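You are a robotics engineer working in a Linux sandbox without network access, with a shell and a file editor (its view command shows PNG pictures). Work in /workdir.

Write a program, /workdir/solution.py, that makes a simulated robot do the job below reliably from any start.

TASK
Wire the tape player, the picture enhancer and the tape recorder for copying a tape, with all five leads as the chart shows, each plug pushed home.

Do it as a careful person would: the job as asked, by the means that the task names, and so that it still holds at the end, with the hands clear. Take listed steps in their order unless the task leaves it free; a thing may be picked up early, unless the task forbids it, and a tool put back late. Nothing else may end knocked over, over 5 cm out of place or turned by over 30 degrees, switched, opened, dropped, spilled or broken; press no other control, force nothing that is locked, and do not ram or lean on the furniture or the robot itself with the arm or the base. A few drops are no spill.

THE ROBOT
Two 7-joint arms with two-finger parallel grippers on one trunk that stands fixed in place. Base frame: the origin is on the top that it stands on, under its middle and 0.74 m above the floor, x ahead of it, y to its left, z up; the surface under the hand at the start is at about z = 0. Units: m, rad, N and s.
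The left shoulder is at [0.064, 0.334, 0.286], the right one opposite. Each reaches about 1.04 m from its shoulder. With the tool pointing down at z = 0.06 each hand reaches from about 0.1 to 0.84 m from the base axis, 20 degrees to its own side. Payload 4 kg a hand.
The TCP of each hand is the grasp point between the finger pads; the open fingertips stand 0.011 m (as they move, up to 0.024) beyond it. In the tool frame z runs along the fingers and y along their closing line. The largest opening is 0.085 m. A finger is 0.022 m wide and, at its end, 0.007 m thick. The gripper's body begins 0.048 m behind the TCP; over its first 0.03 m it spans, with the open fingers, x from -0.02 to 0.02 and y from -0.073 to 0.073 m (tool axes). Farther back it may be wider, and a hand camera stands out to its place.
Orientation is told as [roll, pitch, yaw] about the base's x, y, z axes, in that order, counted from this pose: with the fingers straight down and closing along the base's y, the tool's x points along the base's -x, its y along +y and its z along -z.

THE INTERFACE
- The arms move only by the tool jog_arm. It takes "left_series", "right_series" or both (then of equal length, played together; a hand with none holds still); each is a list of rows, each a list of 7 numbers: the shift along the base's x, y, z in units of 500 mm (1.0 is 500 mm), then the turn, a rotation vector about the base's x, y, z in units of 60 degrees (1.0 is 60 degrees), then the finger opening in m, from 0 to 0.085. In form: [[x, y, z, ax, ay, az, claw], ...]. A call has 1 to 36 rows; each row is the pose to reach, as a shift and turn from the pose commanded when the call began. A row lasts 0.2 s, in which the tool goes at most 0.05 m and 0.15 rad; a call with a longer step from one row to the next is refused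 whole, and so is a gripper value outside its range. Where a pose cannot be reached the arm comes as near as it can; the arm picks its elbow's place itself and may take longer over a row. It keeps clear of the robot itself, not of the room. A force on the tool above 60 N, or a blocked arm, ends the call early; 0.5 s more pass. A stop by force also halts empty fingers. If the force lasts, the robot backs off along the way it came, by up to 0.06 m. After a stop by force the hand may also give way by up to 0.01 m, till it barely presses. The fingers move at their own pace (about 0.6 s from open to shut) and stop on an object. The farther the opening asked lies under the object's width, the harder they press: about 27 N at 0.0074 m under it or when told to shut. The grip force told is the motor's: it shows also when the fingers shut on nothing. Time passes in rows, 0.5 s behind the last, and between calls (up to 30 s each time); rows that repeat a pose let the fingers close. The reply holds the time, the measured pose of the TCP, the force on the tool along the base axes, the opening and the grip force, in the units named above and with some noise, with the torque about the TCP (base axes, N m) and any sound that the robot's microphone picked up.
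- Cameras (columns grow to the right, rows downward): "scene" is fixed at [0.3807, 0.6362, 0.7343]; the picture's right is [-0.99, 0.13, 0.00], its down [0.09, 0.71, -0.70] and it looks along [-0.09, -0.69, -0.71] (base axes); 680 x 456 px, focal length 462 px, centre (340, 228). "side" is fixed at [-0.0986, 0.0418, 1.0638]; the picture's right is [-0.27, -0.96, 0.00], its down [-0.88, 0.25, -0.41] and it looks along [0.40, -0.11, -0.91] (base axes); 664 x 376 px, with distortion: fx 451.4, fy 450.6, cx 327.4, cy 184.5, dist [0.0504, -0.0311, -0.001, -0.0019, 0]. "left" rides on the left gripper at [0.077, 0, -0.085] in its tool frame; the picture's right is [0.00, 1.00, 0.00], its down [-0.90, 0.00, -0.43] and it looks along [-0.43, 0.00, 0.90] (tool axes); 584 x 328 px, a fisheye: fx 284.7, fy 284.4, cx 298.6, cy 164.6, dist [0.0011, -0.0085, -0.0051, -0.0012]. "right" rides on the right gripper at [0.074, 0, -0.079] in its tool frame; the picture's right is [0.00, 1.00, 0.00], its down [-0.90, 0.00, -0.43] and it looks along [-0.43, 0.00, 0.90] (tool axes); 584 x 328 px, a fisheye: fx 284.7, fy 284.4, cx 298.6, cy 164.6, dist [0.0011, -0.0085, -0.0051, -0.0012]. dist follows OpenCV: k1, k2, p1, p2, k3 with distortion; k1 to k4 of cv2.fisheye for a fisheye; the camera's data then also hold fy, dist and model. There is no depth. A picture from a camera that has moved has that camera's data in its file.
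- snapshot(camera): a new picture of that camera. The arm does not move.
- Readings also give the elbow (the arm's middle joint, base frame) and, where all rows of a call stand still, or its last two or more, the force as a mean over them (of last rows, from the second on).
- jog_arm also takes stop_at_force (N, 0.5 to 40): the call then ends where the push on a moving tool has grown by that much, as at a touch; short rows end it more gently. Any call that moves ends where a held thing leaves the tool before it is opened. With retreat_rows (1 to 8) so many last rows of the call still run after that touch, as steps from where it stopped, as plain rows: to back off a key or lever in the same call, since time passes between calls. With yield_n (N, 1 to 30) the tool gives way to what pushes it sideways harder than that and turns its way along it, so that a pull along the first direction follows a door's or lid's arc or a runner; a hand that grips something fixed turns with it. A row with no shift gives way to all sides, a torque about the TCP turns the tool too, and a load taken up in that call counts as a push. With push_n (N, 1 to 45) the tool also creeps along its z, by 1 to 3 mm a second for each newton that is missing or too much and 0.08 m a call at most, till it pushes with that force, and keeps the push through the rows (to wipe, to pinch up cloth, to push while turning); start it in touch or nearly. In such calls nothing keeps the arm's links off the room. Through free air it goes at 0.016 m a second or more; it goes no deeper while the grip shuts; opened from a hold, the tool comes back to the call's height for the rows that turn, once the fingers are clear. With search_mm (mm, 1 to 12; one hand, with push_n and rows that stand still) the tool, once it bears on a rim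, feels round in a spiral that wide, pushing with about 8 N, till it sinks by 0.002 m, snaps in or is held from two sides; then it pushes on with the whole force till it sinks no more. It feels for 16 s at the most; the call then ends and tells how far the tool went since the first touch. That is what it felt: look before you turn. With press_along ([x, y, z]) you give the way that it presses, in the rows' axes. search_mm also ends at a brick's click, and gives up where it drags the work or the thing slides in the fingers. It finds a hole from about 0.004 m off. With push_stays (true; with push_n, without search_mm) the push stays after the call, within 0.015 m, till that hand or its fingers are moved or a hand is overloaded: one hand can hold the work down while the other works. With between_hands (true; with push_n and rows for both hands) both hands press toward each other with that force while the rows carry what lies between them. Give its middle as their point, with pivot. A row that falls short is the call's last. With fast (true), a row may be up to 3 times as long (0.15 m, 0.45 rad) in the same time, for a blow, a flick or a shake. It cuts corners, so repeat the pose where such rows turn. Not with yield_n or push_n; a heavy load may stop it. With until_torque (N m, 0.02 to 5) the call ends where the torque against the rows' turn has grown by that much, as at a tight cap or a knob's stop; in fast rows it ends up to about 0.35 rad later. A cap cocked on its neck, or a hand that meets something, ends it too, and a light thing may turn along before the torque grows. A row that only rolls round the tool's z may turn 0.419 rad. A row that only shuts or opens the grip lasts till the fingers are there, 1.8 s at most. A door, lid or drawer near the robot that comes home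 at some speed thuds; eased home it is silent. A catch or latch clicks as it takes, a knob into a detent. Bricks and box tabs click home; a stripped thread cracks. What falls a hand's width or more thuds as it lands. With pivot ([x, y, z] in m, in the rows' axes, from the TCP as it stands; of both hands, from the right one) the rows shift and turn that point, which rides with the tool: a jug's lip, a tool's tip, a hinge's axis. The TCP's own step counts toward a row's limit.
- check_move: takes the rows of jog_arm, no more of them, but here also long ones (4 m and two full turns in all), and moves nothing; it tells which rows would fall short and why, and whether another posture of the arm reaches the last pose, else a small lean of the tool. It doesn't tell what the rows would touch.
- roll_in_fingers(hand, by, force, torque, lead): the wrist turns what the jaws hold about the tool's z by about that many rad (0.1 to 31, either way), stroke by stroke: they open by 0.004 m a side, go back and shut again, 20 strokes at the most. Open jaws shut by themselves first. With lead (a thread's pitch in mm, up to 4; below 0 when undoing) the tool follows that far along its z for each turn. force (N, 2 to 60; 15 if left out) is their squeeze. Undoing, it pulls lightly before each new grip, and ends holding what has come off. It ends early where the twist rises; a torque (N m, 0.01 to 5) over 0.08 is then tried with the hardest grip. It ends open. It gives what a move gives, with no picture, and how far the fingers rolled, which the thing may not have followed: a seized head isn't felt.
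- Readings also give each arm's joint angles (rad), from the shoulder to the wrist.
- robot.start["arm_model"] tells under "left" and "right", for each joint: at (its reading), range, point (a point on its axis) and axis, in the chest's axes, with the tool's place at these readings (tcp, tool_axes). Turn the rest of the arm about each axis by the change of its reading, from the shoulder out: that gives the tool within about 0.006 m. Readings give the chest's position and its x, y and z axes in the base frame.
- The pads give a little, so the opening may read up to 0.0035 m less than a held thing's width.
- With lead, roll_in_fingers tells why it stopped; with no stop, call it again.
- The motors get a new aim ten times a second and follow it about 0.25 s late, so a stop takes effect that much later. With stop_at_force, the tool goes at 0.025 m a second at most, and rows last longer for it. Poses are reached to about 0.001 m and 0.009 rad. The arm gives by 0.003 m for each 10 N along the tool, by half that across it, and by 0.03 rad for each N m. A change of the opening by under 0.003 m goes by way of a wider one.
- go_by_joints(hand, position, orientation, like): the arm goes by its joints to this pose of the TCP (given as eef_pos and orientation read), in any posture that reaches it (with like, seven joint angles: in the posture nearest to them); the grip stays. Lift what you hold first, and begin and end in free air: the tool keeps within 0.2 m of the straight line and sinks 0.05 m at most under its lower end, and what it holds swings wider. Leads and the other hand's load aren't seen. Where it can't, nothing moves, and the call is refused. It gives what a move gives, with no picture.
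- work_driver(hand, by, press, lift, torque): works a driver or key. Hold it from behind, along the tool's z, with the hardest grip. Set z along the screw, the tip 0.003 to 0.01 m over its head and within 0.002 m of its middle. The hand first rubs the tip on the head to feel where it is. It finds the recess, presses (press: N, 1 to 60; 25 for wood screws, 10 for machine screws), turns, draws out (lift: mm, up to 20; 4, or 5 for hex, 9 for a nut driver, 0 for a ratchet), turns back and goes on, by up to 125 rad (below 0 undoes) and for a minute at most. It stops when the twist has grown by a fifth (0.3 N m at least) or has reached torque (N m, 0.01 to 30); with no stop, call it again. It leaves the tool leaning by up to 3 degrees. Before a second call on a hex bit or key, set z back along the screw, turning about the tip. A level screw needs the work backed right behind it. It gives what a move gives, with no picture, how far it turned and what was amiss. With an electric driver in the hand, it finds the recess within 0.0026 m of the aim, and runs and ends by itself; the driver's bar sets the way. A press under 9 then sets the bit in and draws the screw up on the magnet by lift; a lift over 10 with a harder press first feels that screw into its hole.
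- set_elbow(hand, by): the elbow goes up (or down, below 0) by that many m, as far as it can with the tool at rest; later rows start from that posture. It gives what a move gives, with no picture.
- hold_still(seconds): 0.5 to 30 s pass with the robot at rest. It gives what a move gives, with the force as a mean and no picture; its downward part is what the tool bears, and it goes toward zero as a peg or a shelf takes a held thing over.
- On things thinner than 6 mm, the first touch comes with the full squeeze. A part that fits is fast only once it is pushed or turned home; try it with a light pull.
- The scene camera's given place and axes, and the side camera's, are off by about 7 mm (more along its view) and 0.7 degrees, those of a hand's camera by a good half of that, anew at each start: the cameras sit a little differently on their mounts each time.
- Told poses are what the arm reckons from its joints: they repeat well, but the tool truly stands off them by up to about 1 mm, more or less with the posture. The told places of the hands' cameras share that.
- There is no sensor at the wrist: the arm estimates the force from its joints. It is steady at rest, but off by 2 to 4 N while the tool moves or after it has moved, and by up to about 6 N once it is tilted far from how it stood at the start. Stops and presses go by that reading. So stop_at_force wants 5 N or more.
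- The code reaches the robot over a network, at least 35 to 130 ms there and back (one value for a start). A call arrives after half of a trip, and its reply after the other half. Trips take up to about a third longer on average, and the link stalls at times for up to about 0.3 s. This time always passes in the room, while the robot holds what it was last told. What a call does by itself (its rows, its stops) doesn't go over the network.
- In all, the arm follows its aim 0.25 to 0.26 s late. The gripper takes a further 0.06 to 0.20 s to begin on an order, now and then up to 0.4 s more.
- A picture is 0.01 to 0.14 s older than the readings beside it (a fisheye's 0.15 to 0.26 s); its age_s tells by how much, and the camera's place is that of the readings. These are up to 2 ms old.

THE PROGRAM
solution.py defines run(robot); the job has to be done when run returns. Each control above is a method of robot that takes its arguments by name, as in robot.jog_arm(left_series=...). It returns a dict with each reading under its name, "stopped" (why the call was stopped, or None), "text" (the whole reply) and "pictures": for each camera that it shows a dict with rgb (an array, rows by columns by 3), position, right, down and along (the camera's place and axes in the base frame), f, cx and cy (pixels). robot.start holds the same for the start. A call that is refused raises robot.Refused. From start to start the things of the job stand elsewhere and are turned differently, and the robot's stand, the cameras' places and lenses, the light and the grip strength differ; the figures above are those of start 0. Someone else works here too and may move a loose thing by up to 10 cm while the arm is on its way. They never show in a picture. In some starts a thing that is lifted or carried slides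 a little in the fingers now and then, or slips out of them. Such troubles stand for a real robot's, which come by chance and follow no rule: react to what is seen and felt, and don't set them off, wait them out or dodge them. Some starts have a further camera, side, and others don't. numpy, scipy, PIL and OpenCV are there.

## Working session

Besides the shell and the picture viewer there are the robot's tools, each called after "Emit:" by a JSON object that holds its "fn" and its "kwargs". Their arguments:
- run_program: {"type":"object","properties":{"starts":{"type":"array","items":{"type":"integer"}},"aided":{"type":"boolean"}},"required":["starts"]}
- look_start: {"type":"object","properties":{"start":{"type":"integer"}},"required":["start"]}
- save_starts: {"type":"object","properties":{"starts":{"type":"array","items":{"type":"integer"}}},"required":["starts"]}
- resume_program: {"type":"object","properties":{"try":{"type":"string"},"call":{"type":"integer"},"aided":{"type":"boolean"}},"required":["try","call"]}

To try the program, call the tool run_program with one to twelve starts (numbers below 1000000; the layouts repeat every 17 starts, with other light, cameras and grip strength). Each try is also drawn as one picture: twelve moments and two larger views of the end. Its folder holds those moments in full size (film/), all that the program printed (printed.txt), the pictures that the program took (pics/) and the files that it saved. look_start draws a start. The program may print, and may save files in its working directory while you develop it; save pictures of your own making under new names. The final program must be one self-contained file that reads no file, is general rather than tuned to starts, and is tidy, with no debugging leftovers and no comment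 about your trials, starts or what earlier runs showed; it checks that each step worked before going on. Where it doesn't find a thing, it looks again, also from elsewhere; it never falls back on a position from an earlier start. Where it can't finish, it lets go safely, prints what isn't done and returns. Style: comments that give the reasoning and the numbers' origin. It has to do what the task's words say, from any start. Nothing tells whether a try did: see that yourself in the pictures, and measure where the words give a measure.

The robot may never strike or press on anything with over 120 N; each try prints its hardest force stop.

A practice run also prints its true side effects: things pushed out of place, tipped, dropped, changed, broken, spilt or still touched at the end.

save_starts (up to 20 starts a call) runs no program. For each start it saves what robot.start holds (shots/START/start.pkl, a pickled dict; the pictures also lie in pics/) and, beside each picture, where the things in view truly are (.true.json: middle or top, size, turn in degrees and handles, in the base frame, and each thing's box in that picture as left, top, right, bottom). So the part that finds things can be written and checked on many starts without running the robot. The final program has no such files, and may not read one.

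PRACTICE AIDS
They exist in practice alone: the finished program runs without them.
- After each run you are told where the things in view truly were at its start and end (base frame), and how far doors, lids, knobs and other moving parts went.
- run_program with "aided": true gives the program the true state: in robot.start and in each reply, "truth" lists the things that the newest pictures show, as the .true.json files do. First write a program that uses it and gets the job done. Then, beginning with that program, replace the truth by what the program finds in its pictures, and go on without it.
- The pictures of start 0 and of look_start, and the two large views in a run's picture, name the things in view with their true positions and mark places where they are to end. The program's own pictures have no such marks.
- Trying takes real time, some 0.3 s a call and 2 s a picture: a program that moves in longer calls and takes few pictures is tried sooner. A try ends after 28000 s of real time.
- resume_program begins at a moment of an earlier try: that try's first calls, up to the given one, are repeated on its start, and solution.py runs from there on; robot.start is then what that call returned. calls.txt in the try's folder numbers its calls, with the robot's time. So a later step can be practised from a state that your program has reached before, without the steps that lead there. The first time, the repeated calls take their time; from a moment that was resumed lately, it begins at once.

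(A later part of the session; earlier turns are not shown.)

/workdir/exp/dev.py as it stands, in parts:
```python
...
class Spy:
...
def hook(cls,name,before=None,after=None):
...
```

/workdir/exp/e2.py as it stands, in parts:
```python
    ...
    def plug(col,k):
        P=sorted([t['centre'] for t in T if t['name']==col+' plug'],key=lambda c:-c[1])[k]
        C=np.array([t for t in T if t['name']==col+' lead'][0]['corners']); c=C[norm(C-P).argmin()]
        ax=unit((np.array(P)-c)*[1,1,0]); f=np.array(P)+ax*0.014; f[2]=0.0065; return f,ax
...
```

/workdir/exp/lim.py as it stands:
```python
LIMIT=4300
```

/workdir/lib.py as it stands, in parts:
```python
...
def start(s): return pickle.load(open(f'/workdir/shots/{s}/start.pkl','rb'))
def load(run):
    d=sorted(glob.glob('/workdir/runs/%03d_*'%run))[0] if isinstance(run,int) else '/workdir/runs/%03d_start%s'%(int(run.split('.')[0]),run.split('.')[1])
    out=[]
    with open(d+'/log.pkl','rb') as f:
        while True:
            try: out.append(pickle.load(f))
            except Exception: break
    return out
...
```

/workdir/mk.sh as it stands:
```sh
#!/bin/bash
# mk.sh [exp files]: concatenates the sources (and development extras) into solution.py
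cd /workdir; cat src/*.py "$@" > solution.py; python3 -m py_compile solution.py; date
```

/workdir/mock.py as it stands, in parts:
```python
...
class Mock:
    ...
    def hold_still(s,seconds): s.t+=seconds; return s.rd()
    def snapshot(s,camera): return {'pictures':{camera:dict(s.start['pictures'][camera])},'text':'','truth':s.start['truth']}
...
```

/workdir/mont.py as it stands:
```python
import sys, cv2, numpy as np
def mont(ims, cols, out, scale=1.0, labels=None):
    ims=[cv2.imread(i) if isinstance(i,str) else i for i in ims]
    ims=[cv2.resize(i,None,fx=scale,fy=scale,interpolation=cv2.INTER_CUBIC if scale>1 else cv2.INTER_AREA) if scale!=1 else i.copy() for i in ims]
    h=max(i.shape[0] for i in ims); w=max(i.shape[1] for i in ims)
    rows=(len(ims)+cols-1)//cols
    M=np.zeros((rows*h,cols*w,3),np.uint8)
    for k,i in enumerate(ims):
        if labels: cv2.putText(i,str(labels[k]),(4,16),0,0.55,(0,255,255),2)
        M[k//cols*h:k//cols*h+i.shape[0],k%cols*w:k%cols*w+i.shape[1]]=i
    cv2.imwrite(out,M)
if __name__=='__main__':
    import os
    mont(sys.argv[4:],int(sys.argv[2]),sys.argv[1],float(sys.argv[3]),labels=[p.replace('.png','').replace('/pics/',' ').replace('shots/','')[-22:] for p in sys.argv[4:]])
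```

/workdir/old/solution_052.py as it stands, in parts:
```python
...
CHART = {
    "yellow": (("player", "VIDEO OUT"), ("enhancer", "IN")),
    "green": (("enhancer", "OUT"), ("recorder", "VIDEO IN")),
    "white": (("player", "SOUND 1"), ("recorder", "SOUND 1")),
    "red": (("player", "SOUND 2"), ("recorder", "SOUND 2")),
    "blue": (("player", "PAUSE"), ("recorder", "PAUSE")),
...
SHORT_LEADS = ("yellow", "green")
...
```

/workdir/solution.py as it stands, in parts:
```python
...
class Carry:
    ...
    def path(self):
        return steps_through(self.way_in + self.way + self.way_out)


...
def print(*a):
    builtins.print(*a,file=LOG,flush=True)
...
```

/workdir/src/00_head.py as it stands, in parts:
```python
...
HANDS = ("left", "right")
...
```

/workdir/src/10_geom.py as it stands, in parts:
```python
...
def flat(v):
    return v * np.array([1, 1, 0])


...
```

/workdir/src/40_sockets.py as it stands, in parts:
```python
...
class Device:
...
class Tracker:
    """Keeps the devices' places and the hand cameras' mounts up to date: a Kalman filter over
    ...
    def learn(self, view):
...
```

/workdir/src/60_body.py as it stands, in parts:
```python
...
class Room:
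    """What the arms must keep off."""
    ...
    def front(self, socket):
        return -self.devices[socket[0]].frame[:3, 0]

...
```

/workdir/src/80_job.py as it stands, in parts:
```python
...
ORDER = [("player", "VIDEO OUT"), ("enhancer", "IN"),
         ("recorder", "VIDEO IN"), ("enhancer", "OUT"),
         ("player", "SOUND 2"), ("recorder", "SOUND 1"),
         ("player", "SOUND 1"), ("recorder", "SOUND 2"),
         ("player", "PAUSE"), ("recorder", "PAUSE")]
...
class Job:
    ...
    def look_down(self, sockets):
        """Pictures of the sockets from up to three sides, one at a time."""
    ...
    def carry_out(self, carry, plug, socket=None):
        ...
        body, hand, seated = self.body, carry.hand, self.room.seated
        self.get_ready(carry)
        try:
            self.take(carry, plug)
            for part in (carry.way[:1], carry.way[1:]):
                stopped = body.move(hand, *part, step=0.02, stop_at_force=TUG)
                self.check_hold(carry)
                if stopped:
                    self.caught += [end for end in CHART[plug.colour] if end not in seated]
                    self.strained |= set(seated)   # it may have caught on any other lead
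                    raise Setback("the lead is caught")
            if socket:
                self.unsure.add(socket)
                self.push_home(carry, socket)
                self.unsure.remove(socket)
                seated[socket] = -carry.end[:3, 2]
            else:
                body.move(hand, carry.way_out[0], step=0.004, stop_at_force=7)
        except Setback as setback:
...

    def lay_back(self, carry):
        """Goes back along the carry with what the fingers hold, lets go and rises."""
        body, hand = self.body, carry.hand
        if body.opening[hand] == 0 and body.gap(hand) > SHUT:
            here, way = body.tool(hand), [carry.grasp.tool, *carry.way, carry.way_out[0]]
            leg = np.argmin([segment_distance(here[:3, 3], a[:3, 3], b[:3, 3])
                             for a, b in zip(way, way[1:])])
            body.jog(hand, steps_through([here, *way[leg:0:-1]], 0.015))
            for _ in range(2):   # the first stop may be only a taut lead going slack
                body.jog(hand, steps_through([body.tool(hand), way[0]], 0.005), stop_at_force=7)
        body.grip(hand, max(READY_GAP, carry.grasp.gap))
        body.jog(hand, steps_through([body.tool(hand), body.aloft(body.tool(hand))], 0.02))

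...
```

Emit:
{"fn": "run_program", "kwargs": {"starts": [542,546,547,548,549,550,551,552,553,554], "aided": true}}

```text
start 542: the program ran to its end; ended at 1460 s after 628 calls; force stops 0; side effects: none; picture: runs/055_start542/film.png
truly, at the start (base frame, m): yellow lead middle [0.33, 0.181, 0.002]; yellow plug middle [0.327, 0.353, 0.007], turned 5.0 degrees; yellow plug middle [0.334, 0.009, 0.007], turned 6.0 degrees; green lead middle [0.26, -0.286, 0.002]; green plug middle [0.241, -0.117, 0.007], turned 8.0 degrees; green plug middle [0.277, -0.455, 0.007], turned 4.0 degrees; white lead middle [0.276, -0.061, 0.003]; white plug middle [0.282, 0.268, 0.006], turned 171.0 degrees; white plug middle [0.285, -0.391, 0.006], turned 3.0 degrees; red lead middle [0.263, -0.152, 0.003]; red plug middle [0.293, 0.176, 0.006], turned -2.0 degrees; red plug middle [0.237, -0.473, 0.006], turned -167.0 degrees; blue lead middle [0.216, -0.016, 0.002]; blue plug middle [0.238, 0.387, 0.007], turned 5.0 degrees; blue plug middle [0.194, -0.42, 0.006], turned -2.0 degrees; tape recorder middle [0.441, -0.286, 0.038], turned -91.0 degrees
truly, at the end (base frame, m): yellow lead middle [0.402, 0.061, 0.124]; yellow plug middle [0.388, 0.1, 0.089], turned -103.0 degrees; yellow plug middle [0.41, -0.035, 0.074], turned 126.0 degrees; green lead middle [0.448, -0.181, 0.107]; green plug middle [0.425, -0.093, 0.076], turned -63.0 degrees; green plug middle [0.403, -0.212, 0.089], turned 175.0 degrees; white lead middle [0.388, -0.024, 0.107]; white plug middle [0.387, 0.2, 0.089], turned -90.0 degrees; white plug middle [0.402, -0.262, 0.089], turned -97.0 degrees; red lead middle [0.403, -0.097, 0.117]; red plug middle [0.387, 0.15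, 0.089], turned -96.0 degrees; red plug middle [0.402, -0.312, 0.089], turned -68.0 degrees; blue lead middle [0.355, -0.049, 0.064]; blue plug middle [0.387, 0.25, 0.087], turned -120.0 degrees; blue plug middle [0.402, -0.362, 0.087], turned -128.0 degrees
seated 10 tries [2, 1, 1, 3, 2, 5, 1, 1, 1, 1] wall 2077

start 546: the program ran to its end; ended at 1276 s after 532 calls; force stops 0; side effects: none; picture: runs/055_start546/film.png
truly, at the start (base frame, m): yellow lead middle [0.29, 0.216, 0.002]; yellow plug middle [0.273, 0.387, 0.007], turned 9.0 degrees; yellow plug middle [0.306, 0.045, 0.007], turned 10.0 degrees; green lead middle [0.267, -0.177, 0.002]; green plug middle [0.256, -0.005, 0.007], turned 9.0 degrees; green plug middle [0.277, -0.348, 0.007], turned 7.0 degrees; white lead middle [0.202, 0.007, 0.002]; white plug middle [0.198, 0.339, 0.007], turned 8.0 degrees; white plug middle [0.205, -0.324, 0.006], turned 2.0 degrees; red lead middle [0.227, 0.082, 0.002]; red plug middle [0.215, 0.414, 0.007], turned 5.0 degrees; red plug middle [0.239, -0.249, 0.007], turned 10.0 degrees; blue lead middle [0.157, 0.026, 0.002]; blue plug middle [0.144, 0.43, 0.007], turned 10.0 degrees; blue plug middle [0.17, -0.378, 0.006], turned 3.0 degrees; tape recorder middle [0.424, -0.194, 0.038], turned -89.0 degrees
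truly, at the end (base frame, m): yellow lead middle [0.409, 0.125, 0.163]; yellow plug middle [0.387, 0.176, 0.089], turned -100.0 degrees; yellow plug middle [0.384, 0.061, 0.074], turned 50.0 degrees; green lead middle [0.381, -0.021, 0.143]; green plug middle [0.385, 0.002, 0.074], turned -19.0 degrees; green plug middle [0.369, -0.121, 0.089], turned -123.0 degrees; white lead middle [0.327, 0.038, 0.061]; white plug middle [0.375, 0.275, 0.089], turned -27.0 degrees; white plug middle [0.37, -0.171, 0.089], turned -54.0 degrees; red lead middle [0.337, 0.034, 0.078]; red plug middle [0.382, 0.225, 0.09], turned -98.0 degrees; red plug middle [0.371, -0.22, 0.089], turned -85.0 degrees; blue lead middle [0.333, 0.063, 0.084]; blue plug middle [0.368, 0.324, 0.087], turned -109.0 degrees; blue plug middle [0.373, -0.27, 0.087], turned -108.0 degrees
seated 10 tries [2, 3, 1, 2, 1, 1, 1, 1, 2, 1] wall 1852

start 547: the program ran to its end; ended at 1229 s after 578 calls; force stops 0; side effects: none; picture: runs/055_start547/film.png
truly, at the start (base frame, m): yellow lead middle [0.404, 0.018, 0.031]; yellow plug middle [0.348, 0.167, 0.007], turned -167.0 degrees; yellow plug middle [0.527, -0.07, 0.067], turned 73.0 degrees; green lead middle [0.408, -0.378, 0.002]; green plug middle [0.39, -0.209, 0.007], turned 4.0 degrees; green plug middle [0.451, -0.543, 0.006], turned 19.0 degrees; white lead middle [0.315, -0.038, 0.002]; white plug middle [0.298, 0.293, 0.007], turned 11.0 degrees; white plug middle [0.335, -0.369, 0.006], turned 5.0 degrees; red lead middle [0.254, -0.216, 0.002]; red plug middle [0.195, 0.11, 0.007], turned 12.0 degrees; red plug middle [0.313, -0.542, 0.007], turned 18.0 degrees; blue lead middle [0.365, -0.258, 0.004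]; blue plug middle [0.322, 0.11, 0.008], turned -76.0 degrees; blue plug middle [0.36, -0.656, 0.007], turned 6.0 degrees; wiring chart middle [0.68, -0.078, 0.186], turned -90.0 degrees
truly, at the end (base frame, m): yellow lead middle [0.437, -0.015, 0.09]; yellow plug middle [0.457, 0.028, 0.089], turned -130.0 degrees; yellow plug middle [0.465, -0.085, 0.074], turned 129.0 degrees; green lead middle [0.454, -0.207, 0.171]; green plug middle [0.465, -0.145, 0.074], turned 81.0 degrees; green plug middle [0.447, -0.28, 0.089], turned -116.0 degrees; white lead middle [0.408, -0.096, 0.068]; white plug middle [0.458, 0.127, 0.089], turned -89.0 degrees; white plug middle [0.455, -0.329, 0.089], turned -67.0 degrees; red lead middle [0.407, -0.153, 0.067]; red plug middle [0.458, 0.077, 0.09], turned -117.0 degrees; red plug middle [0.463, -0.378, 0.089], turned -96.0 degrees; blue lead middle [0.419, -0.14, 0.073]; blue plug middle [0.459, 0.177, 0.087], turned -75.0 degrees; blue plug middle [0.471, -0.428, 0.087], turned -151.0 degrees
seated 10 tries [1, 1, 1, 1, 1, 1, 1, 1, 1, 1] wall 1715

start 548: the program ran to its end; ended at 1188 s after 500 calls; force stops 0; side effects: none; picture: runs/055_start548/film.png
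truly, at the start (base frame, m): yellow lead middle [0.375, 0.257, 0.002]; yellow plug middle [0.374, 0.428, 0.007], turned 4.0 degrees; yellow plug middle [0.376, 0.085, 0.007], turned 5.0 degrees; green lead middle [0.338, -0.253, 0.002]; green plug middle [0.354, -0.082, 0.007], turned 1.0 degrees; green plug middle [0.322, -0.423, 0.007], turned 1.0 degrees; white lead middle [0.308, 0.075, 0.003]; white plug middle [0.311, 0.404, 0.006], turned 2.0 degrees; white plug middle [0.232, -0.242, 0.007], turned 152.0 degrees; red lead middle [0.313, -0.016, 0.003]; red plug middle [0.295, 0.312, 0.006], turned 5.0 degrees; red plug middle [0.352, -0.342, 0.007], turned -151.0 degrees; blue lead middle [0.235, 0.015, 0.002]; blue plug middle [0.211, 0.418, 0.007], turned 12.0 degrees; blue plug middle [0.259, -0.389, 0.006], turned 5.0 degrees; tape recorder middle [0.525, -0.235, 0.038], turned -89.0 degrees
truly, at the end (base frame, m): yellow lead middle [0.468, 0.115, 0.124]; yellow plug middle [0.45, 0.155, 0.09], turned 175.0 degrees; yellow plug middle [0.478, 0.02, 0.074], turned 180.0 degrees; green lead middle [0.45, -0.124, 0.098]; green plug middle [0.483, -0.04, 0.075], turned 163.0 degrees; green plug middle [0.471, -0.161, 0.09], turned -72.0 degrees; white lead middle [0.402, 0.021, 0.065]; white plug middle [0.445, 0.254, 0.09], turned -80.0 degrees; white plug middle [0.471, -0.21, 0.09], turned -89.0 degrees; red lead middle [0.406, -0.021, 0.07]; red plug middle [0.448, 0.204, 0.09], turned -53.0 degrees; red plug middle [0.472, -0.261, 0.089], turned -90.0 degrees; blue lead middle [0.402, 0.001, 0.066]; blue plug middle [0.443, 0.304, 0.087], turned -117.0 degrees; blue plug middle [0.473, -0.311, 0.087], turned -110.0 degrees
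seated 10 tries [2, 1, 1, 1, 1, 1, 2, 1, 1, 1] wall 1720

start 549: the program ran to its end; ended at 1310 s after 565 calls; force stops 0; side effects: none; picture: runs/055_start549/film.png
truly, at the start (base frame, m): yellow lead middle [0.35, 0.235, 0.002]; yellow plug middle [0.339, 0.407, 0.007], turned 7.0 degrees; yellow plug middle [0.362, 0.064, 0.007], turned 12.0 degrees; green lead middle [0.298, -0.154, 0.007]; green plug middle [0.382, -0.014, 0.006], turned 141.0 degrees; green plug middle [0.314, -0.309, 0.006], turned 27.0 degrees; white lead middle [0.341, 0.084, 0.007]; white plug middle [0.299, 0.387, 0.006], turned -2.0 degrees; white plug middle [0.256, -0.189, 0.008], turned -89.0 degrees; red lead middle [0.315, -0.13, 0.002]; red plug middle [0.283, 0.2, 0.006], turned 4.0 degrees; red plug middle [0.348, -0.459, 0.007], turned 10.0 degrees; blue lead middle [0.24, -0.088, 0.002]; blue plug middle [0.276, 0.315, 0.007], turned 3.0 degrees; blue plug middle [0.203, -0.49, 0.006], turned -4.0 degrees; tape recorder middle [0.506, -0.247, 0.038], turned -91.0 degrees
truly, at the end (base frame, m): yellow lead middle [0.442, 0.059, 0.101]; yellow plug middle [0.451, 0.133, 0.089], turned -99.0 degrees; yellow plug middle [0.455, 0.009, 0.074], turned -119.0 degrees; green lead middle [0.437, -0.108, 0.092]; green plug middle [0.454, -0.051, 0.074], turned -3.0 degrees; green plug middle [0.455, -0.171, 0.089], turned 31.0 degrees; white lead middle [0.416, 0.015, 0.08]; white plug middle [0.455, 0.233, 0.09], turned -40.0 degrees; white plug middle [0.454, -0.221, 0.089], turned 132.0 degrees; red lead middle [0.403, -0.037, 0.068]; red plug middle [0.453, 0.183, 0.089], turned -139.0 degrees; red plug middle [0.452, -0.271, 0.089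], turned -91.0 degrees; blue lead middle [0.403, -0.014, 0.065]; blue plug middle [0.456, 0.283, 0.087], turned -118.0 degrees; blue plug middle [0.451, -0.321, 0.087], turned -97.0 degrees
seated 10 tries [1, 2, 1, 2, 1, 1, 1, 1, 1, 1] wall 2059

start 550: the program ran to its end; ended at 1108 s after 487 calls; force stops 0; side effects: none; picture: runs/055_start550/film.png
truly, at the start (base frame, m): yellow lead middle [0.385, 0.194, 0.002]; yellow plug middle [0.425, 0.361, 0.007], turned -10.0 degrees; yellow plug middle [0.344, 0.027, 0.007], turned -9.0 degrees; green lead middle [0.385, -0.302, 0.002]; green plug middle [0.379, -0.13, 0.007], turned 7.0 degrees; green plug middle [0.391, -0.473, 0.007], turned 6.0 degrees; white lead middle [0.332, -0.123, 0.002]; white plug middle [0.35, 0.207, 0.006], turned 168.0 degrees; white plug middle [0.333, -0.455, 0.006], turned 1.0 degrees; red lead middle [0.295, -0.034, 0.002]; red plug middle [0.331, 0.295, 0.007], turned -6.0 degrees; red plug middle [0.259, -0.364, 0.007], turned 2.0 degrees; blue lead middle [0.216, -0.195, 0.002]; blue plug middle [0.211, 0.209, 0.007], turned 9.0 degrees; blue plug middle [0.221, -0.599, 0.006], turned 2.0 degrees; tape recorder middle [0.51, -0.288, 0.038], turned -92.0 degrees
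truly, at the end (base frame, m): yellow lead middle [0.457, 0.047, 0.108]; yellow plug middle [0.456, 0.079, 0.089], turned 19.0 degrees; yellow plug middle [0.458, -0.041, 0.074], turned 18.0 degrees; green lead middle [0.47, -0.16, 0.17]; green plug middle [0.455, -0.101, 0.074], turned -49.0 degrees; green plug middle [0.46, -0.211, 0.089], turned -164.0 degrees; white lead middle [0.407, -0.059, 0.061]; white plug middle [0.461, 0.178, 0.089], turned 30.0 degrees; white plug middle [0.458, -0.261, 0.089], turned -75.0 degrees; red lead middle [0.406, -0.073, 0.062]; red plug middle [0.459, 0.129, 0.089], turned -100.0 degrees; red plug middle [0.456, -0.311, 0.089], turned -171.0 degrees; blue lead middle [0.403, -0.066, 0.066]; blue plug middle [0.463, 0.228, 0.087], turned -103.0 degrees; blue plug middle [0.454, -0.361, 0.087], turned -115.0 degrees
seated 10 tries [1, 1, 2, 1, 1, 1, 1, 1, 1, 1] wall 1574

start 551: the program ran to its end; ended at 1293 s after 563 calls; force stops 0; side effects: none; picture: runs/055_start551/film.png
truly, at the start (base frame, m): yellow lead middle [0.334, 0.213, 0.007]; yellow plug middle [0.368, 0.381, 0.006], turned -13.0 degrees; yellow plug middle [0.287, 0.048, 0.006], turned 162.0 degrees; green lead middle [0.382, -0.22, 0.002]; green plug middle [0.353, -0.051, 0.007], turned 15.0 degrees; green plug middle [0.41, -0.389, 0.007], turned 14.0 degrees; white lead middle [0.319, 0.029, 0.003]; white plug middle [0.305, 0.358, 0.006], turned -3.0 degrees; white plug middle [0.311, -0.298, 0.006], turned 169.0 degrees; red lead middle [0.315, -0.066, 0.002]; red plug middle [0.38, 0.257, 0.007], turned -13.0 degrees; red plug middle [0.279, -0.395, 0.007], turned 1.0 degrees; blue lead middle [0.218, 0.127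, 0.002]; blue plug middle [0.19, 0.53, 0.007], turned 12.0 degrees; blue plug middle [0.246, -0.276, 0.006], turned 5.0 degrees; tape player middle [0.499, 0.258, 0.038], turned -89.0 degrees
truly, at the end (base frame, m): yellow lead middle [0.453, 0.111, 0.169]; yellow plug middle [0.448, 0.182, 0.089], turned 50.0 degrees; yellow plug middle [0.438, 0.066, 0.074], turned 139.0 degrees; green lead middle [0.414, -0.085, 0.118]; green plug middle [0.443, 0.006, 0.074], turned 155.0 degrees; green plug middle [0.438, -0.113, 0.089], turned -79.0 degrees; white lead middle [0.396, 0.046, 0.064]; white plug middle [0.445, 0.281, 0.089], turned 29.0 degrees; white plug middle [0.44, -0.163, 0.089], turned -60.0 degrees; red lead middle [0.396, 0.007, 0.066]; red plug middle [0.447, 0.232, 0.089], turned -83.0 degrees; red plug middle [0.442, -0.212, 0.089], turned -93.0 degrees; blue lead middle [0.409, 0.06, 0.093]; blue plug middle [0.444, 0.332, 0.087], turned -104.0 degrees; blue plug middle [0.444, -0.263, 0.087], turned 100.0 degrees
seated 10 tries [1, 1, 2, 1, 1, 2, 1, 1, 3, 1] wall 1925

start 552: the program ran to its end; ended at 1133 s after 498 calls; force stops 0; side effects: none; picture: runs/055_start552/film.png
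truly, at the start (base frame, m): yellow lead middle [0.365, 0.202, 0.002]; yellow plug middle [0.363, 0.373, 0.007], turned 13.0 degrees; yellow plug middle [0.367, 0.03, 0.007], turned 2.0 degrees; green lead middle [0.397, -0.167, 0.002]; green plug middle [0.41, 0.005, 0.007], turned 1.0 degrees; green plug middle [0.383, -0.338, 0.007], turned -1.0 degrees; white lead middle [0.311, -0.016, 0.002]; white plug middle [0.323, 0.313, 0.007], turned 113.0 degrees; white plug middle [0.301, -0.347, 0.007], turned 0.0 degrees; red lead middle [0.349, -0.092, 0.003]; red plug middle [0.274, 0.222, 0.006], turned 29.0 degrees; red plug middle [0.378, -0.421, 0.006], turned -175.0 degrees; blue lead middle [0.247, -0.119, 0.002]; blue plug middle [0.239, 0.285, 0.007], turned 9.0 degrees; blue plug middle [0.255, -0.523, 0.006], turned 2.0 degrees; tape recorder middle [0.511, -0.246, 0.038], turned -86.0 degrees
truly, at the end (base frame, m): yellow lead middle [0.439, 0.058, 0.107]; yellow plug middle [0.458, 0.129, 0.089], turned -41.0 degrees; yellow plug middle [0.484, 0.016, 0.074], turned 82.0 degrees; green lead middle [0.453, -0.111, 0.08]; green plug middle [0.486, -0.044, 0.074], turned 133.0 degrees; green plug middle [0.468, -0.162, 0.089], turned -55.0 degrees; white lead middle [0.415, -0.007, 0.063]; white plug middle [0.448, 0.227, 0.09], turned -1.0 degrees; white plug middle [0.467, -0.211, 0.089], turned -57.0 degrees; red lead middle [0.415, -0.059, 0.06]; red plug middle [0.453, 0.178, 0.089], turned -1.0 degrees; red plug middle [0.466, -0.262, 0.09], turned -65.0 degrees; blue lead middle [0.394, -0.028, 0.067]; blue plug middle [0.443, 0.278, 0.087], turned -122.0 degrees; blue plug middle [0.465, -0.311, 0.087], turned -59.0 degrees
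seated 10 tries [1, 1, 2, 1, 1, 1, 1, 1, 1, 1] wall 1637

start 553: the program ran to its end; ended at 1423 s after 631 calls; force stops 0; side effects: none; picture: runs/055_start553/film.png
truly, at the start (base frame, m): yellow lead middle [0.36, 0.13, 0.002]; yellow plug middle [0.394, 0.295, 0.007], turned -21.0 degrees; yellow plug middle [0.357, -0.041, 0.007], turned 3.0 degrees; green lead middle [0.326, -0.28, 0.003]; green plug middle [0.352, -0.113, 0.007], turned -82.0 degrees; green plug middle [0.34, -0.449, 0.007], turned 130.0 degrees; white lead middle [0.34, 0.072, 0.002]; white plug middle [0.342, 0.403, 0.007], turned -2.0 degrees; white plug middle [0.341, -0.26, 0.006], turned 1.0 degrees; red lead middle [0.289, -0.004, 0.002]; red plug middle [0.303, 0.327, 0.007], turned 0.0 degrees; red plug middle [0.275, -0.336, 0.007], turned 4.0 degrees; blue lead middle [0.215, -0.087, 0.002]; blue plug middle [0.227, 0.317, 0.007], turned 7.0 degrees; blue plug middle [0.202, -0.491, 0.006], turned -1.0 degrees; tape recorder middle [0.518, -0.3, 0.038], turned -90.0 degrees
truly, at the end (base frame, m): yellow lead middle [0.437, 0.03, 0.101]; yellow plug middle [0.443, 0.101, 0.089], turned 26.0 degrees; yellow plug middle [0.438, -0.029, 0.074], turned 49.0 degrees; green lead middle [0.486, -0.132, 0.116]; green plug middle [0.442, -0.089, 0.074], turned 117.0 degrees; green plug middle [0.465, -0.225, 0.089], turned 151.0 degrees; white lead middle [0.411, -0.035, 0.071]; white plug middle [0.446, 0.201, 0.09], turned -99.0 degrees; white plug middle [0.465, -0.275, 0.089], turned 160.0 degrees; red lead middle [0.411, -0.079, 0.07]; red plug middle [0.445, 0.151, 0.089], turned -100.0 degrees; red plug middle [0.465, -0.325, 0.089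], turned -174.0 degrees; blue lead middle [0.408, -0.059, 0.062]; blue plug middle [0.447, 0.251, 0.087], turned -107.0 degrees; blue plug middle [0.465, -0.375, 0.087], turned -118.0 degrees
seated 10 tries [2, 2, 2, 3, 1, 1, 1, 1, 1, 1] wall 2001

start 554: the program ran to its end; ended at 1033 s after 467 calls; force stops 0; side effects: none; picture: runs/055_start554/film.png
truly, at the start (base frame, m): yellow lead middle [0.37, 0.25, 0.002]; yellow plug middle [0.37, 0.422, 0.007], turned 3.0 degrees; yellow plug middle [0.37, 0.078, 0.007], turned 4.0 degrees; green lead middle [0.361, -0.157, 0.002]; green plug middle [0.342, 0.014, 0.007], turned 18.0 degrees; green plug middle [0.375, -0.328, 0.007], turned 7.0 degrees; white lead middle [0.339, 0.124, 0.002]; white plug middle [0.285, 0.451, 0.007], turned -172.0 degrees; white plug middle [0.397, -0.203, 0.007], turned 8.0 degrees; red lead middle [0.247, 0.029, 0.002]; red plug middle [0.193, 0.356, 0.007], turned 12.0 degrees; red plug middle [0.3, -0.299, 0.007], turned 17.0 degrees; blue lead middle [0.309, -0.078, 0.002]; blue plug middle [0.295, 0.326, 0.007], turned 10.0 degrees; blue plug middle [0.323, -0.481, 0.006], turned 3.0 degrees; tape player middle [0.508, 0.268, 0.038], turned -98.0 degrees
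truly, at the end (base frame, m): yellow lead middle [0.456, 0.123, 0.169]; yellow plug middle [0.446, 0.201, 0.089], turned -25.0 degrees; yellow plug middle [0.46, 0.066, 0.074], turned 101.0 degrees; green lead middle [0.415, -0.069, 0.117]; green plug middle [0.457, 0.006, 0.074], turned 119.0 degrees; green plug middle [0.464, -0.129, 0.093], turned -77.0 degrees; white lead middle [0.424, 0.063, 0.078]; white plug middle [0.459, 0.299, 0.089], turned 68.0 degrees; white plug middle [0.466, -0.178, 0.089], turned 110.0 degrees; red lead middle [0.419, 0.009, 0.063]; red plug middle [0.453, 0.25, 0.09], turned -97.0 degrees; red plug middle [0.467, -0.228, 0.089], turned -60.0 degrees; blue lead middle [0.419, 0.036, 0.073]; blue plug middle [0.466, 0.349, 0.087], turned -98.0 degrees; blue plug middle [0.469, -0.278, 0.087], turned -116.0 degrees
seated 10 tries [1, 1, 1, 1, 1, 2, 1, 1, 1, 1] wall 1533
```

```bash
cd /workdir && cp old/solution_052.py solution.py; cat > t37.py <<'E'
from lib import *
import os,re
for R in sys.argv[1:]:
  for d in sorted(glob.glob('runs/%03d_*'%int(R))):
    if not os.path.exists(d+'/log.pkl'): continue
    run=R+'.'+d.split('start')[1]; L=load(run); last={}; out=[]; pn={}
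    for name,n,kw,r in L[1:]:
        if name in('note','check_move'): continue
        for t in r.get('truth',[]):
            if t['name'].endswith(' plug') and t.get('tilt',90)<15 and t['centre'][2]<0.1:
                c=t['centre']; col=t['name'].split()[0]
                key=[k for k in last if k[0]==col and abs(k[1]-c[1])<0.03]; key=key[0] if key else (col,c[1])
                home=0.087 if col=='blue' else 0.074 if c[2]<0.084 else 0.089
                v=round((c[2]-home)*1000)
                if key in last and (v>=2)!=(last[key]>=2): out.append('%s y%.2f %d->%d #%d-%d'%(*key,last[key],v,pn[key],n))
                if key in last or v<5: last[key]=v; pn[key]=n
    T=open(d+'/log.txt').read()
    print(run,'presses',T.count(' PRESS'),'pops',len(re.findall('heard:.*pop',T)),out)
E
python3 t37.py 55; for d in runs/055_*; do echo $d; awk '/ PRESS/{p=1} /^==/{p=0} p' $d/log.txt | grep -E "Setback|TOUCH|pop|stopped" | cut -c1-150; done
```

```text
55.542 presses 20 pops 0 ['green y-0.09 1->2 #493-494']
55.546 presses 20 pops 0 ['yellow y0.18 2->0 #48-49']
55.547 presses 20 pops 0 ['white y0.13 2->0 #332-333']
55.548 presses 22 pops 0 ['yellow y0.02 6->0 #77-78', 'green y-0.04 4->1 #126-127', 'blue y0.30 2->0 #381-382']
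55.549 presses 22 pops 0 ['green y-0.05 9->0 #194-195']
55.550 presses 20 pops 0 []
55.551 presses 20 pops 0 ['white y-0.16 4->1 #222-223']
55.552 presses 20 pops 0 ['yellow y0.02 1->3 #99-100', 'yellow y0.02 3->1 #100-101']
55.553 presses 23 pops 1 ['yellow y0.10 2->0 #48-49', 'yellow y-0.03 5->0 #98-99', 'green y-0.23 0->5 #139-232', 'green y-0.23 5->1 #232-233', 'green y-0.09 1->6 #140-275', 'green y-0.09 7->1 #277-278']
55.554 presses 20 pops 0 ['yellow y0.07 4->1 #52-53', 'green y-0.13 0->3 #206-207', 'green y-0.13 3->0 #286-287', 'green y-0.13 0->4 #416-417']
runs/055_start542
    #328 805.7 press jog left [0.3993, -0.0904, 0.0968] F [-2.6, 0.5, 1.0] gap 0.0236 TOUCH r8
Setback: the fingers came down on something.
Setback: the fingers are 3.2 mm apart, which is no proper hold.
runs/055_start546
runs/055_start547
Setback: the fingers came down on something.
runs/055_start548
runs/055_start549
runs/055_start550
runs/055_start551
runs/055_start552
runs/055_start553
runs/055_start554
    #318 708.9 press jog right [0.4383, 0.2539, 0.1098] F [-2.51, -5.39, 9.96] gap 0.0132 stopped in row 4 (right hand): the held thing left the tool;
```

```bash
cd /workdir && sh_(){ awk -v a=$2 -v b=$3 '{if(match($0,/#[0-9]+/)){n=substr($0,RSTART+1,RLENGTH-1)+0}} n>=a&&n<=b' runs/055_start$1/log.txt | sed 's/  */ /g' | cut -c1-150; echo; }; sh_ 554 196 214; sh_ 554 405 424; sh_ 542 482 498
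```

```text
 #196 453.8 press jog right [0.3652, 0.1997, 0.2071] F [-0.1, -1.1, -2.3] gap 0.0241
 #197 455.1 press jog right [0.3649, 0.1996, 0.2567] F [-0.5, -1.9, -2.1] gap 0.0241
 PRESS #197 ('recorder', 'VIDEO IN')
 #198 460.4 get_ready jog right [0.3525, -0.3284, 0.7189] F [-0.7, -1.0, -1.0] gap 0.0241
 #199 464.0 get_ready jog left [0.5277, 0.1072, 0.4661] F [0.3, -1.1, -0.4] gap 0.0238
 #200 467.3 get_ready jog left [0.4259, -0.1387, 0.2196] F [0.1, -0.3, -0.5] gap 0.0238
 #201 469.3 press jog left [0.4262, -0.1388, 0.1098] F [-0.5, -0.4, 0.4] gap 0.0238
 #202 470.3 press jog left [0.4261, -0.1387, 0.11] F [0.5, -1.5, 0.1] gap 0.0238
 #203 472.5 press jog left [0.4505, -0.1328, 0.1094] F [-1.2, -0.2, -0.7] gap 0.0238
 #204 473.6 press jog left [0.4505, -0.1327, 0.1095] F [-0.97, 0.31, -0.15] gap 0.0129
 #205 475.0 press jog left [0.451, -0.1326, 0.108] F [-4.08, 3.86, 13.03] gap 0.0129
 #206 476.6 press jog left [0.4508, -0.1324, 0.1079] F [-0.65, -0.69, -0.14] gap 0.0238
 #207 479.3 press jog left [0.3859, -0.1492, 0.2096] F [0.4, -0.7, -1.4] gap 0.0238
 #208 480.7 press jog left [0.3864, -0.1493, 0.2594] F [-0.4, -0.4, -0.4] gap 0.0238
== #208 t481 white ('player', 'SOUND 1') 1
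 guess #208 white [0.3272 0.3019 0.0065] head 99 match 0.68
 #209 484.2 close_views jog left [0.2979, 0.1776, 0.1791] F [0.7, -1.0, -0.6] gap 0.0238
 #210 484.9 close_views jog left [0.2983, 0.1771, 0.179] F [0.74, -1.07, -0.58] gap 0.0238
 #212 487.7 close_views jog left [0.2442, 0.1956, 0.1035] F [1.0, -0.4, -0.7] gap 0.0238
 #213 488.4 close_views jog left [0.2443, 0.1959, 0.1033] F [1.13, -0.8, -1.31] gap 0.0238
 guess #214 white [0.2885 0.3777 0.0084] head 105 match 0.80

 #405 900.2 press jog right [0.4738, -0.2408, 0.1102] F [1.08, 0.26, 0.06] gap 0.0132
 #406 901.5 press jog right [0.4744, -0.2407, 0.1084] F [0.26, -0.88, 14.11] gap 0.0129
 #407 903.1 press jog right [0.4744, -0.2408, 0.1083] F [0.86, -1.02, 0.56] gap 0.0238
 #408 905.5 press jog right [0.5057, -0.2979, 0.1928] F [-0.2, 0.2, 0.1] gap 0.0238
 PRESS #408 ('recorder', 'VIDEO IN')
 #409 909.1 get_ready jog left [0.5276, 0.1316, 0.4739] F [-0.2, 0.0, 0.0] gap 0.0238
 #410 913.2 get_ready jog left [0.4256, -0.1385, 0.2416] F [0.4, 0.9, 0.0] gap 0.0238
 #411 915.5 press jog left [0.426, -0.1385, 0.1087] F [-0.2, -0.8, 0.6] gap 0.0241
 #412 917.2 press jog left [0.4258, -0.1393, 0.11] F [-0.4, 0.0, -0.2] gap 0.0241
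 #413 919.4 press jog left [0.4503, -0.1326, 0.1088] F [1.3, -0.1, -0.4] gap 0.0241
 #414 920.7 press jog left [0.4503, -0.1325, 0.1089] F [0.78, -0.15, 0.08] gap 0.0129
 #415 922.1 press jog left [0.4504, -0.1326, 0.1074] F [-3.45, 4.0, 12.75] gap 0.0129
 #416 923.9 press jog left [0.4503, -0.1325, 0.1074] F [-0.04, -0.37, -0.01] gap 0.0238
 #417 926.2 press jog left [0.386, -0.1493, 0.1881] F [0.2, -0.2, -0.8] gap 0.0238
 #418 927.8 press jog left [0.387, -0.15, 0.2584] F [0.6, 0.0, -1.3] gap 0.0238
== #418 t928 blue ('recorder', 'PAUSE') 1
 guess #418 blue [ 0.3569 -0.2817 0.0065] head -88 match 0.76
 #419 931.9 close_views jog left [0.3509, 0.3291, 0.7208] F [0.8, -0.6, 1.2] gap 0.0238
 #420 934.9 close_views jog right [0.3358, -0.3002, 0.1087] F [-0.3, -0.7, 0.7] gap 0.0238
 #421 935.6 close_views jog right [0.3356, -0.3003, 0.1089] F [-0.74, -0.1, 0.46] gap 0.0238
 #423 938.4 close_views jog right [0.3433, -0.2967, 0.135] F [-0.7, -0.5, -1.1] gap 0.0238
 #424 940.9 close_views jog right [0.3513, -0.2932, 0.1586] F [0.0, -1.3, -0.6] gap 0.0238

 #482 1153.2 press jog left [0.3707, -0.0409, 0.0948] F [-0.2, -1.7, 0.4] gap 0.0244
 #483 1154.2 press jog left [0.371, -0.0419, 0.0949] F [-0.2, -1.3, 0.3] gap 0.0244
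 #484 1156.3 press jog left [0.3947, -0.0342, 0.095] F [-1.5, -1.7, 0.8] gap 0.0244
 #485 1157.5 press jog left [0.3947, -0.0341, 0.095] F [-1.26, -1.26, 0.89] gap 0.0132
 #486 1158.9 press jog left [0.3948, -0.0351, 0.0943] F [-4.05, 1.54, 15.17] gap 0.0128
 #487 1160.4 press jog left [0.3947, -0.0352, 0.0943] F [-0.36, -1.4, 1.12] gap 0.0244
 #488 1163.2 press jog left [0.3318, -0.0507, 0.2169] F [0.8, -0.4, -0.5] gap 0.0244
 #489 1164.3 press jog left [0.3317, -0.0514, 0.2464] F [-0.1, -1.8, -1.3] gap 0.0244
 PRESS #489 ('enhancer', 'OUT')
 #490 1166.3 get_ready jog left [0.3793, -0.0895, 0.2413] F [0.9, -1.5, 0.3] gap 0.0244
 #491 1168.7 press jog left [0.3786, -0.0897, 0.0931] F [1.0, -0.8, 0.4] gap 0.0244
 #492 1171.0 press jog left [0.4038, -0.0903, 0.0927] F [-0.9, -2.2, 0.3] gap 0.0244
 #493 1172.3 press jog left [0.4012, -0.0915, 0.0929] F [-1.83, -1.87, 0.81] gap 0.0032
 #494 1174.3 press jog left [0.4006, -0.0914, 0.0934] F [1.09, -0.59, 0.15] gap 0.0244
 #495 1177.6 press jog left [0.3221, -0.0882, 0.2218] F [0.6, -0.6, -1.0] gap 0.0244
Setback: the fingers are 3.2 mm apart, which is no proper hold.
 PRESS #495 ('player', 'SOUND 1')
 #496 1180.5 get_ready jog left [0.4905, 0.104, 0.4211] F [-0.5, -0.9, -1.6] gap 0.0244
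 #497 1183.0 get_ready jog left [0.3507, 0.3294, 0.719] F [0.4, -1.6, 0.0] gap 0.0244
 #498 1186.4 get_ready go_ left [0.3518, 0.3289, 0.7191] F [-0.4, -1.7, -0.7] gap 0.0244
```

```bash
cd /workdir && cat > t37.py <<'E'
from lib import *
import os,re
tot=0;nc=0
for R in sys.argv[1:]:
  for d in sorted(glob.glob('runs/%03d_*'%int(R))):
    if not os.path.exists(d+'/log.pkl'): continue
    run=R+'.'+d.split('start')[1]; L=load(run); last={}; out=[]; pn={}; seat={}; ns=0; was={}
    T=open(d+'/log.txt').read(); tag={int(m[1]):m[2] for m in re.finditer(r'#(\d+) [\d.]+ (\w*) ',T)}
    for name,n,kw,r in L[1:]:
        if name in('note','check_move'): continue
        if name=='snapshot': ns=len(r.get('seated',{}))
        seat[n]=ns
        for t in r.get('truth',[]):
            if t['name'].endswith(' plug') and t.get('tilt',90)<15 and t['centre'][2]<0.1:
                c=t['centre']; col=t['name'].split()[0]
                key=[k for k in last if k[0]==col and abs(k[1]-c[1])<0.03]; key=key[0] if key else (col,c[1])
                home=0.087 if col=='blue' else 0.074 if c[2]<0.084 else 0.089
                v=round((c[2]-home)*1000)
                if key in last and v>=2>last[key]: out.append('%s y%.2f %d #%d-%d %s'%(*key,v,pn[key],n,tag.get(n,'')))
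                if key in last or v<2: last[key]=v; pn[key]=n
    C=[int(re.findall(r'#(\d+)',T[:m.start()])[-1]) for m in re.finditer('Setback: the lead is caught',T)]
    C=[(c,seat.get(c)) for c in C]; tot+=1; nc+=sum(1 for c in C if c[1] and c[1]>=2)
    end=['%s %d'%(k[0],v) for k,v in last.items() if v>=2]
    if out or C: print(run,'caught',C,out,'END',end if end else '')
print(tot,nc)
E
ls runs/*/log.pkl | cut -c6-8 | uniq -c | tr '\n' ' '; time python3 t37.py $(seq 37 51) 55
```

```text
      1 002       1 003       1 004       1 005       1 006       3 007       6 008       7 009       5 010      12 011       4 012      12 013       6 014       4 015       8 016       8 017       7 018      12 019       6 025       4 026       7 028       6 032      12 033       4 035       2 036      12 037      12 039      12 048       1 050      12 051      10 055 37.55 caught [] ['white y-0.21 2 #487-488 carry_out'] END ['white 2']
37.60 caught [] ['yellow y-0.03 9 #76-77 push_home'] END 
37.64 caught [] ['yellow y0.01 2 #121-122 push_home'] END 
39.120 caught [] ['yellow y-0.04 3 #64-65 get_ready'] END 
39.121 caught [] ['yellow y0.18 4 #160-162 close_views', 'yellow y0.06 3 #160-162 close_views'] END 
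48.204 caught [(180, 2)] [] END 
51.527 caught [(152, 2)] [] END 
51.530 caught [(294, 3)] ['green y-0.28 4 #288-290 lay_back', 'green y-0.15 6 #356-417 carry_out'] END 
55.542 caught [] ['green y-0.09 2 #493-494 press'] END ['green 2']
55.552 caught [] ['yellow y0.02 3 #99-100 push_home'] END 
55.553 caught [(145, 3)] ['green y-0.23 5 #139-232 push_home', 'green y-0.09 6 #140-275 carry_out'] END 
55.554 caught [] ['green y-0.13 3 #206-207 press', 'green y-0.13 4 #416-417 press'] END ['green 4']
59 4
real	0m9.917s
user	0m6.769s
sys	0m2.362s
```

```bash
cd /workdir && python3 - <<'E'
p='src/80_job.py'; s=open(p).read()
a="""                    self.caught += [end for end in CHART[plug.colour] if end not in seated]
                    self.strained |= set(seated)   # it may have caught on any other lead
                    raise"""
assert s.count(a)==1
s=s.replace(a,"""                    self.note_tug(plug.colour)
                    raise""")
a="""    def lay_back(self, carry):
"""
s=s.replace(a,'''    def note_tug(self, colour):
        """A long lead is carried over the others, and may have caught on any of them. No more
        plugs are pressed again than need be: the hand can hook a cable on its way out."""
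        seated = set(self.room.seated)
        tugged = seated & set(CHART[colour]) if colour in SHORT_LEADS else seated
        self.unsure |= tugged
        self.strained |= tugged
        self.caught += [end for end in CHART[colour] if end not in seated]

'''+a)
open(p,'w').write(s)
E
diff <(cat src/*.py) old/solution_052.py; ls exp; grep -n "class Tracker" -A95 src/*.py | cut -d- -f3-; grep -n "class Body" -A30 src/*.py | cut -d- -f3-
```

```text
2186c2186,2187
<                     self.note_tug(plug.colour)
---
>                     self.caught += [end for end in CHART[plug.colour] if end not in seated]
>                     self.strained |= set(CHART[plug.colour]) & set(seated)
2204,2212d2204
< 
<     def note_tug(self, colour):
<         """A long lead is carried over the others, and may have caught on any of them. No more
<         plugs are pressed again than need be: the hand can hook a cable on its way out."""
<         seated = set(self.room.seated)
<         tugged = seated & set(CHART[colour]) if colour in SHORT_LEADS else seated
<         self.unsure |= tugged
<         self.strained |= tugged
<         self.caught += [end for end in CHART[colour] if end not in seated]
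base.py
dev.py
e1.py
e2.py
e3.py
e4.py
e5.py
e6.py
e7.py
e8.py
e9.py
first.py
lim.py
press.py
press2.py
r1.py
r2.py
r3.py
src/40_sockets.py:149:class Tracker:
    """Keeps the devices' places and the hand cameras' mounts up to date: a Kalman filter over
    the rings in every picture. As the hands turn, an error of a mount turns with them and an
    error of a place does not, which tells the two apart."""

    MOUNT_DOUBT = np.array([0.005] * 3 + [0.007] * 3)     # as the robot's description gives it
    POSTURE_DOUBT = np.array([0.0005] * 3 + [0.002] * 3)  # likewise; anew in each picture
    PLACE_DOUBT = np.array([0.02, 0.02, 0.15])            # of a device that is newly found
    PIXEL_DOUBT = 0.4

    def __init__(self, cameras, devices):
        self.cameras, self.devices = cameras, devices
        names = [*cameras, *devices]
        sizes = [6] * len(cameras) + [3] * len(devices)
        self.slots = dict(zip(names, np.split(np.arange(sum(sizes)), np.cumsum(sizes))))
        self.state = np.append(np.zeros(6 * len(cameras)), [d.place for d in devices.values()])
        self.cov = np.diag(np.r_[np.tile(self.MOUNT_DOUBT, len(cameras)),
                                 np.tile(self.PLACE_DOUBT, len(devices))] ** 2)

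    def adopt(self, state):
        for name, camera in self.cameras.items():
            error = state[self.slots[name]]
            camera.correction = pose(error[:3], turn(error[3:]))
        for name in self.devices:
            self.devices[name] = Device(name, *state[self.slots[name]])

    def reset(self, device):
        """The device may have moved, and is thought to be at this place."""
        self.state, self.cov = self.afresh(device.name, device.place)
        self.adopt(self.state)

    def afresh(self, name, place):
        state, cov, own = self.state.copy(), self.cov.copy(), self.slots[name]
        state[own], cov[own], cov[:, own] = place, 0, 0
        cov[own, own] = self.PLACE_DOUBT ** 2
        return state, cov

    def sure_of(self, name):
        return (np.sqrt(np.diag(self.cov))[self.slots[name]] < self.PLACE_DOUBT / 4).all()

    def learn(self, view):
        for name in self.devices:
            device = self.devices[name]
            sockets = np.array([device.socket(label) for label in device.sockets])
            expected = (view.shows(sockets) & (ring_size(view, sockets) > 3.5)).sum()
            found = sight_rings(view, device)
            if expected >= 2 and len(found) <= expected / 2:
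                # Someone may have moved it, by 0.1 m at the most.
                moved = fit_device(name, find_rings(view, device.size[2]), near=device)
                anew = sight_rings(view, moved) if moved else {}
                if len(anew) > max(1, len(found)):
                    device, found = moved, anew
            # One ring may be a mistake; two or more that agree on another place are not.
            groups = [group for size in (len(found), len(found) - 1) if size >= min(2, len(found))
                      for group in itertools.combinations(found, size)]
            for place, least in ((None, 1), (device.place, 2)):
                if any(len(group) >= least and self.update(view, name, group, found, place)
                       for group in groups):
                    break

    def update(self, view, name, labels, pixels, new_place):
        """Takes the rings in, unless they miss by more than the doubts allow."""
        own, state, cov = self.slots[name], self.state, self.cov.copy()
        if new_place is not None:
            state, cov = self.afresh(name, new_place)
        cov[own, own] += np.array([0.0001, 0.0001, 0.0007]) ** 2   # cables tug at the devices

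        def foreseen(guess):
            self.adopt(guess)
            return view.project([self.devices[name].socket(label) for label in labels]).ravel()

        mount, base = self.slots[view.camera.name], foreseen(state)
        slope = np.zeros((len(base), len(state)))
        for i in (*mount, *own):
            slope[:, i] = (foreseen(state + 1e-5 * np.eye(len(state))[i]) - base) / 1e-5
        miss = np.concatenate([pixels[label] for label in labels]) - base
        posture = slope[:, mount] * self.POSTURE_DOUBT
        weight = np.linalg.inv(slope @ cov @ slope.T + posture @ posture.T
                               + self.PIXEL_DOUBT ** 2 * np.eye(len(miss)))
        fits = miss @ weight @ miss < 2 * len(miss) + 10   # chi-squared, at about 99.9 %
        if fits:
            gain = cov @ slope.T @ weight
            self.state, self.cov = state + gain @ miss, cov - gain @ slope @ cov
            self.cov = (self.cov + self.cov.T) / 2
        self.adopt(self.state)
        return fits
src/60_body.py:133:class Body:
    """The robot: its readings, its cameras, and moves that are checked before they are made."""

    def __init__(self, robot):
        self.robot, self.reading = robot, robot.start
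        chest = pose(robot.start["chest position"], np.eye(3))   # the trunk is fixed and upright
        self.arms = {h: Arm(robot.start["arm_model"][h], chest) for h in HANDS}
        self.cameras = {h: Camera(h) for h in HANDS}
        self.opening = {h: READY_GAP for h in HANDS}
        self.first_views = [View(robot.start["pictures"][h], self.cameras[h], self.in_view(h))
                            for h in HANDS]
        self.told_mount = {h: np.linalg.inv(self.tool(h)) @ view.told
                           for h, view in zip(HANDS, self.first_views)}
        self.room = self.tracker = None
        self.snaps = self.pops = self.knocks = 0
        self.shunned = []   # (hand, posture) that have failed since a carry was last begun
        self.random = np.random.default_rng(0)

    def call(self, control, **arguments):
        try:
            reply = getattr(self.robot, control)(**arguments)
        except self.robot.Refused as refusal:
            raise Refusal(f"the robot refused: {refusal}")
        # A plug snaps as it comes home, and pops as it leaves its seat.
        heard = " ".join(re.findall(r"heard:.*", reply["text"]))
        self.snaps, self.pops = self.snaps + heard.count("snap"), self.pops + heard.count("pop")
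        self.knocks += bool(re.search("blocked|passed its limit", reply.get("stopped") or ""))
        return reply

    def tool(self, hand):
        axes = Rotation.from_euler("xyz", self.reading[hand + "_orientation"]).as_matrix()
```

```bash
cd /workdir && cat exp/r3.py; sed -n 296,305p runs/052_start542/calls.txt
```

```text
import numpy as np
np.set_printoptions(precision=1,suppress=True,linewidth=170)
def run(robot):
    h='left' if robot.start['left_finger_gap']<0.016 else 'right'; P0=np.array(robot.start[h+'_eef_pos'])
    def tr():
        for c in (h,'scene'):
            T=robot.snapshot(camera=c)['truth']; o=[(t['centre'],t['foot_top_z'],t['tilt']) for t in T if t['name'].endswith('plug') and np.linalg.norm(t['centre']-P0)<0.035]
            if o: return o,[(t['centre'],t['foot_top_z']) for t in T if t['name'].endswith('enhancer')]
    def j(tag,n=2,g=0.0,d=(0,0,0),**o):
        r=robot.jog_arm(**{h+'_series':[[*(np.array(d)/.5),0,0,0,g]]*n},**o)
        print(tag,'%.1f'%r['time'],1000*(r[h+'_eef_pos']-P0),r[h+'_wrist_force'],r[h+'_ft_torque'],r['stopped'],tr()); return r
    print(tr())
    D=dict(press_along=[0,0,-1])
    j('18',push_n=18,**D)
    j('18x8',8,push_n=18,**D)
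    j('18 yield',8,push_n=18,yield_n=3,**D)
    j('25',4,push_n=25,**D)
    j('open',g=0.024)
    j('wait',10,g=0.024)
296 673.1 s jog_arm
297 676.6 s go_by_joints
298 677.9 s go_by_joints
299 680.7 s go_by_joints
300 683.0 s go_by_joints
301 685.7 s jog_arm
302 688.3 s jog_arm
303 689.1 s jog_arm
304 689.1 s snapshot
305 691.8 s jog_arm
```

Emit:
{"fn": "save_starts", "kwargs": {"starts": [542]}}

```text
shots/542: start.pkl, pics/000_scene.true.json, pics/000_right.true.json, pics/000_left.true.json, pics/000_side.true.json
```

```bash
cd /workdir && python3 - <<'E'
import pickle,json,numpy as np
S=pickle.load(open('shots/542/start.pkl','rb'))
am=json.dumps(S['arm_model'],default=lambda a:np.asarray(a).tolist())
open('exp/r4.py','w').write('AM='+am+'''
_init=Spy.__init__
def init(s,robot):
    _init(s,robot); s.start.setdefault('arm_model',AM); s.start['pictures']={h:robot.snapshot(camera=h)['pictures'][h] for h in HANDS}
    for k,v in robot.hold_still(seconds=0.5).items(): s.start.setdefault(k,v)
Spy.__init__=init
def fd(self):
    body=self.body
    devices={n:Device(n,*p) for n,p in dict(player=(0.4403,0.1773,0.0048),recorder=(0.4416,-0.284,-0.0239),enhancer=(0.4328,-0.0541,0.2085)).items()}
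    self.room=body.room=Room(devices,[flat(arm.points[0]) for arm in body.arms.values()])
    body.tracker=Tracker(body.cameras,devices)
    for s in ORDER[:6]: self.room.seated[s]=self.room.front(s)
    body.snaps=6
    for v in body.first_views: body.tracker.learn(v)
    for n in devices:
        for v in self.look_down([(n,l) for l in devices[n].sockets]): pass
Job.find_devices=fd
hook(Job,'work',lambda j:j.note_tug('white'))
''')
E
./mk.sh exp/dev.py exp/lim.py exp/r4.py
```

```text
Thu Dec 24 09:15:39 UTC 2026
```

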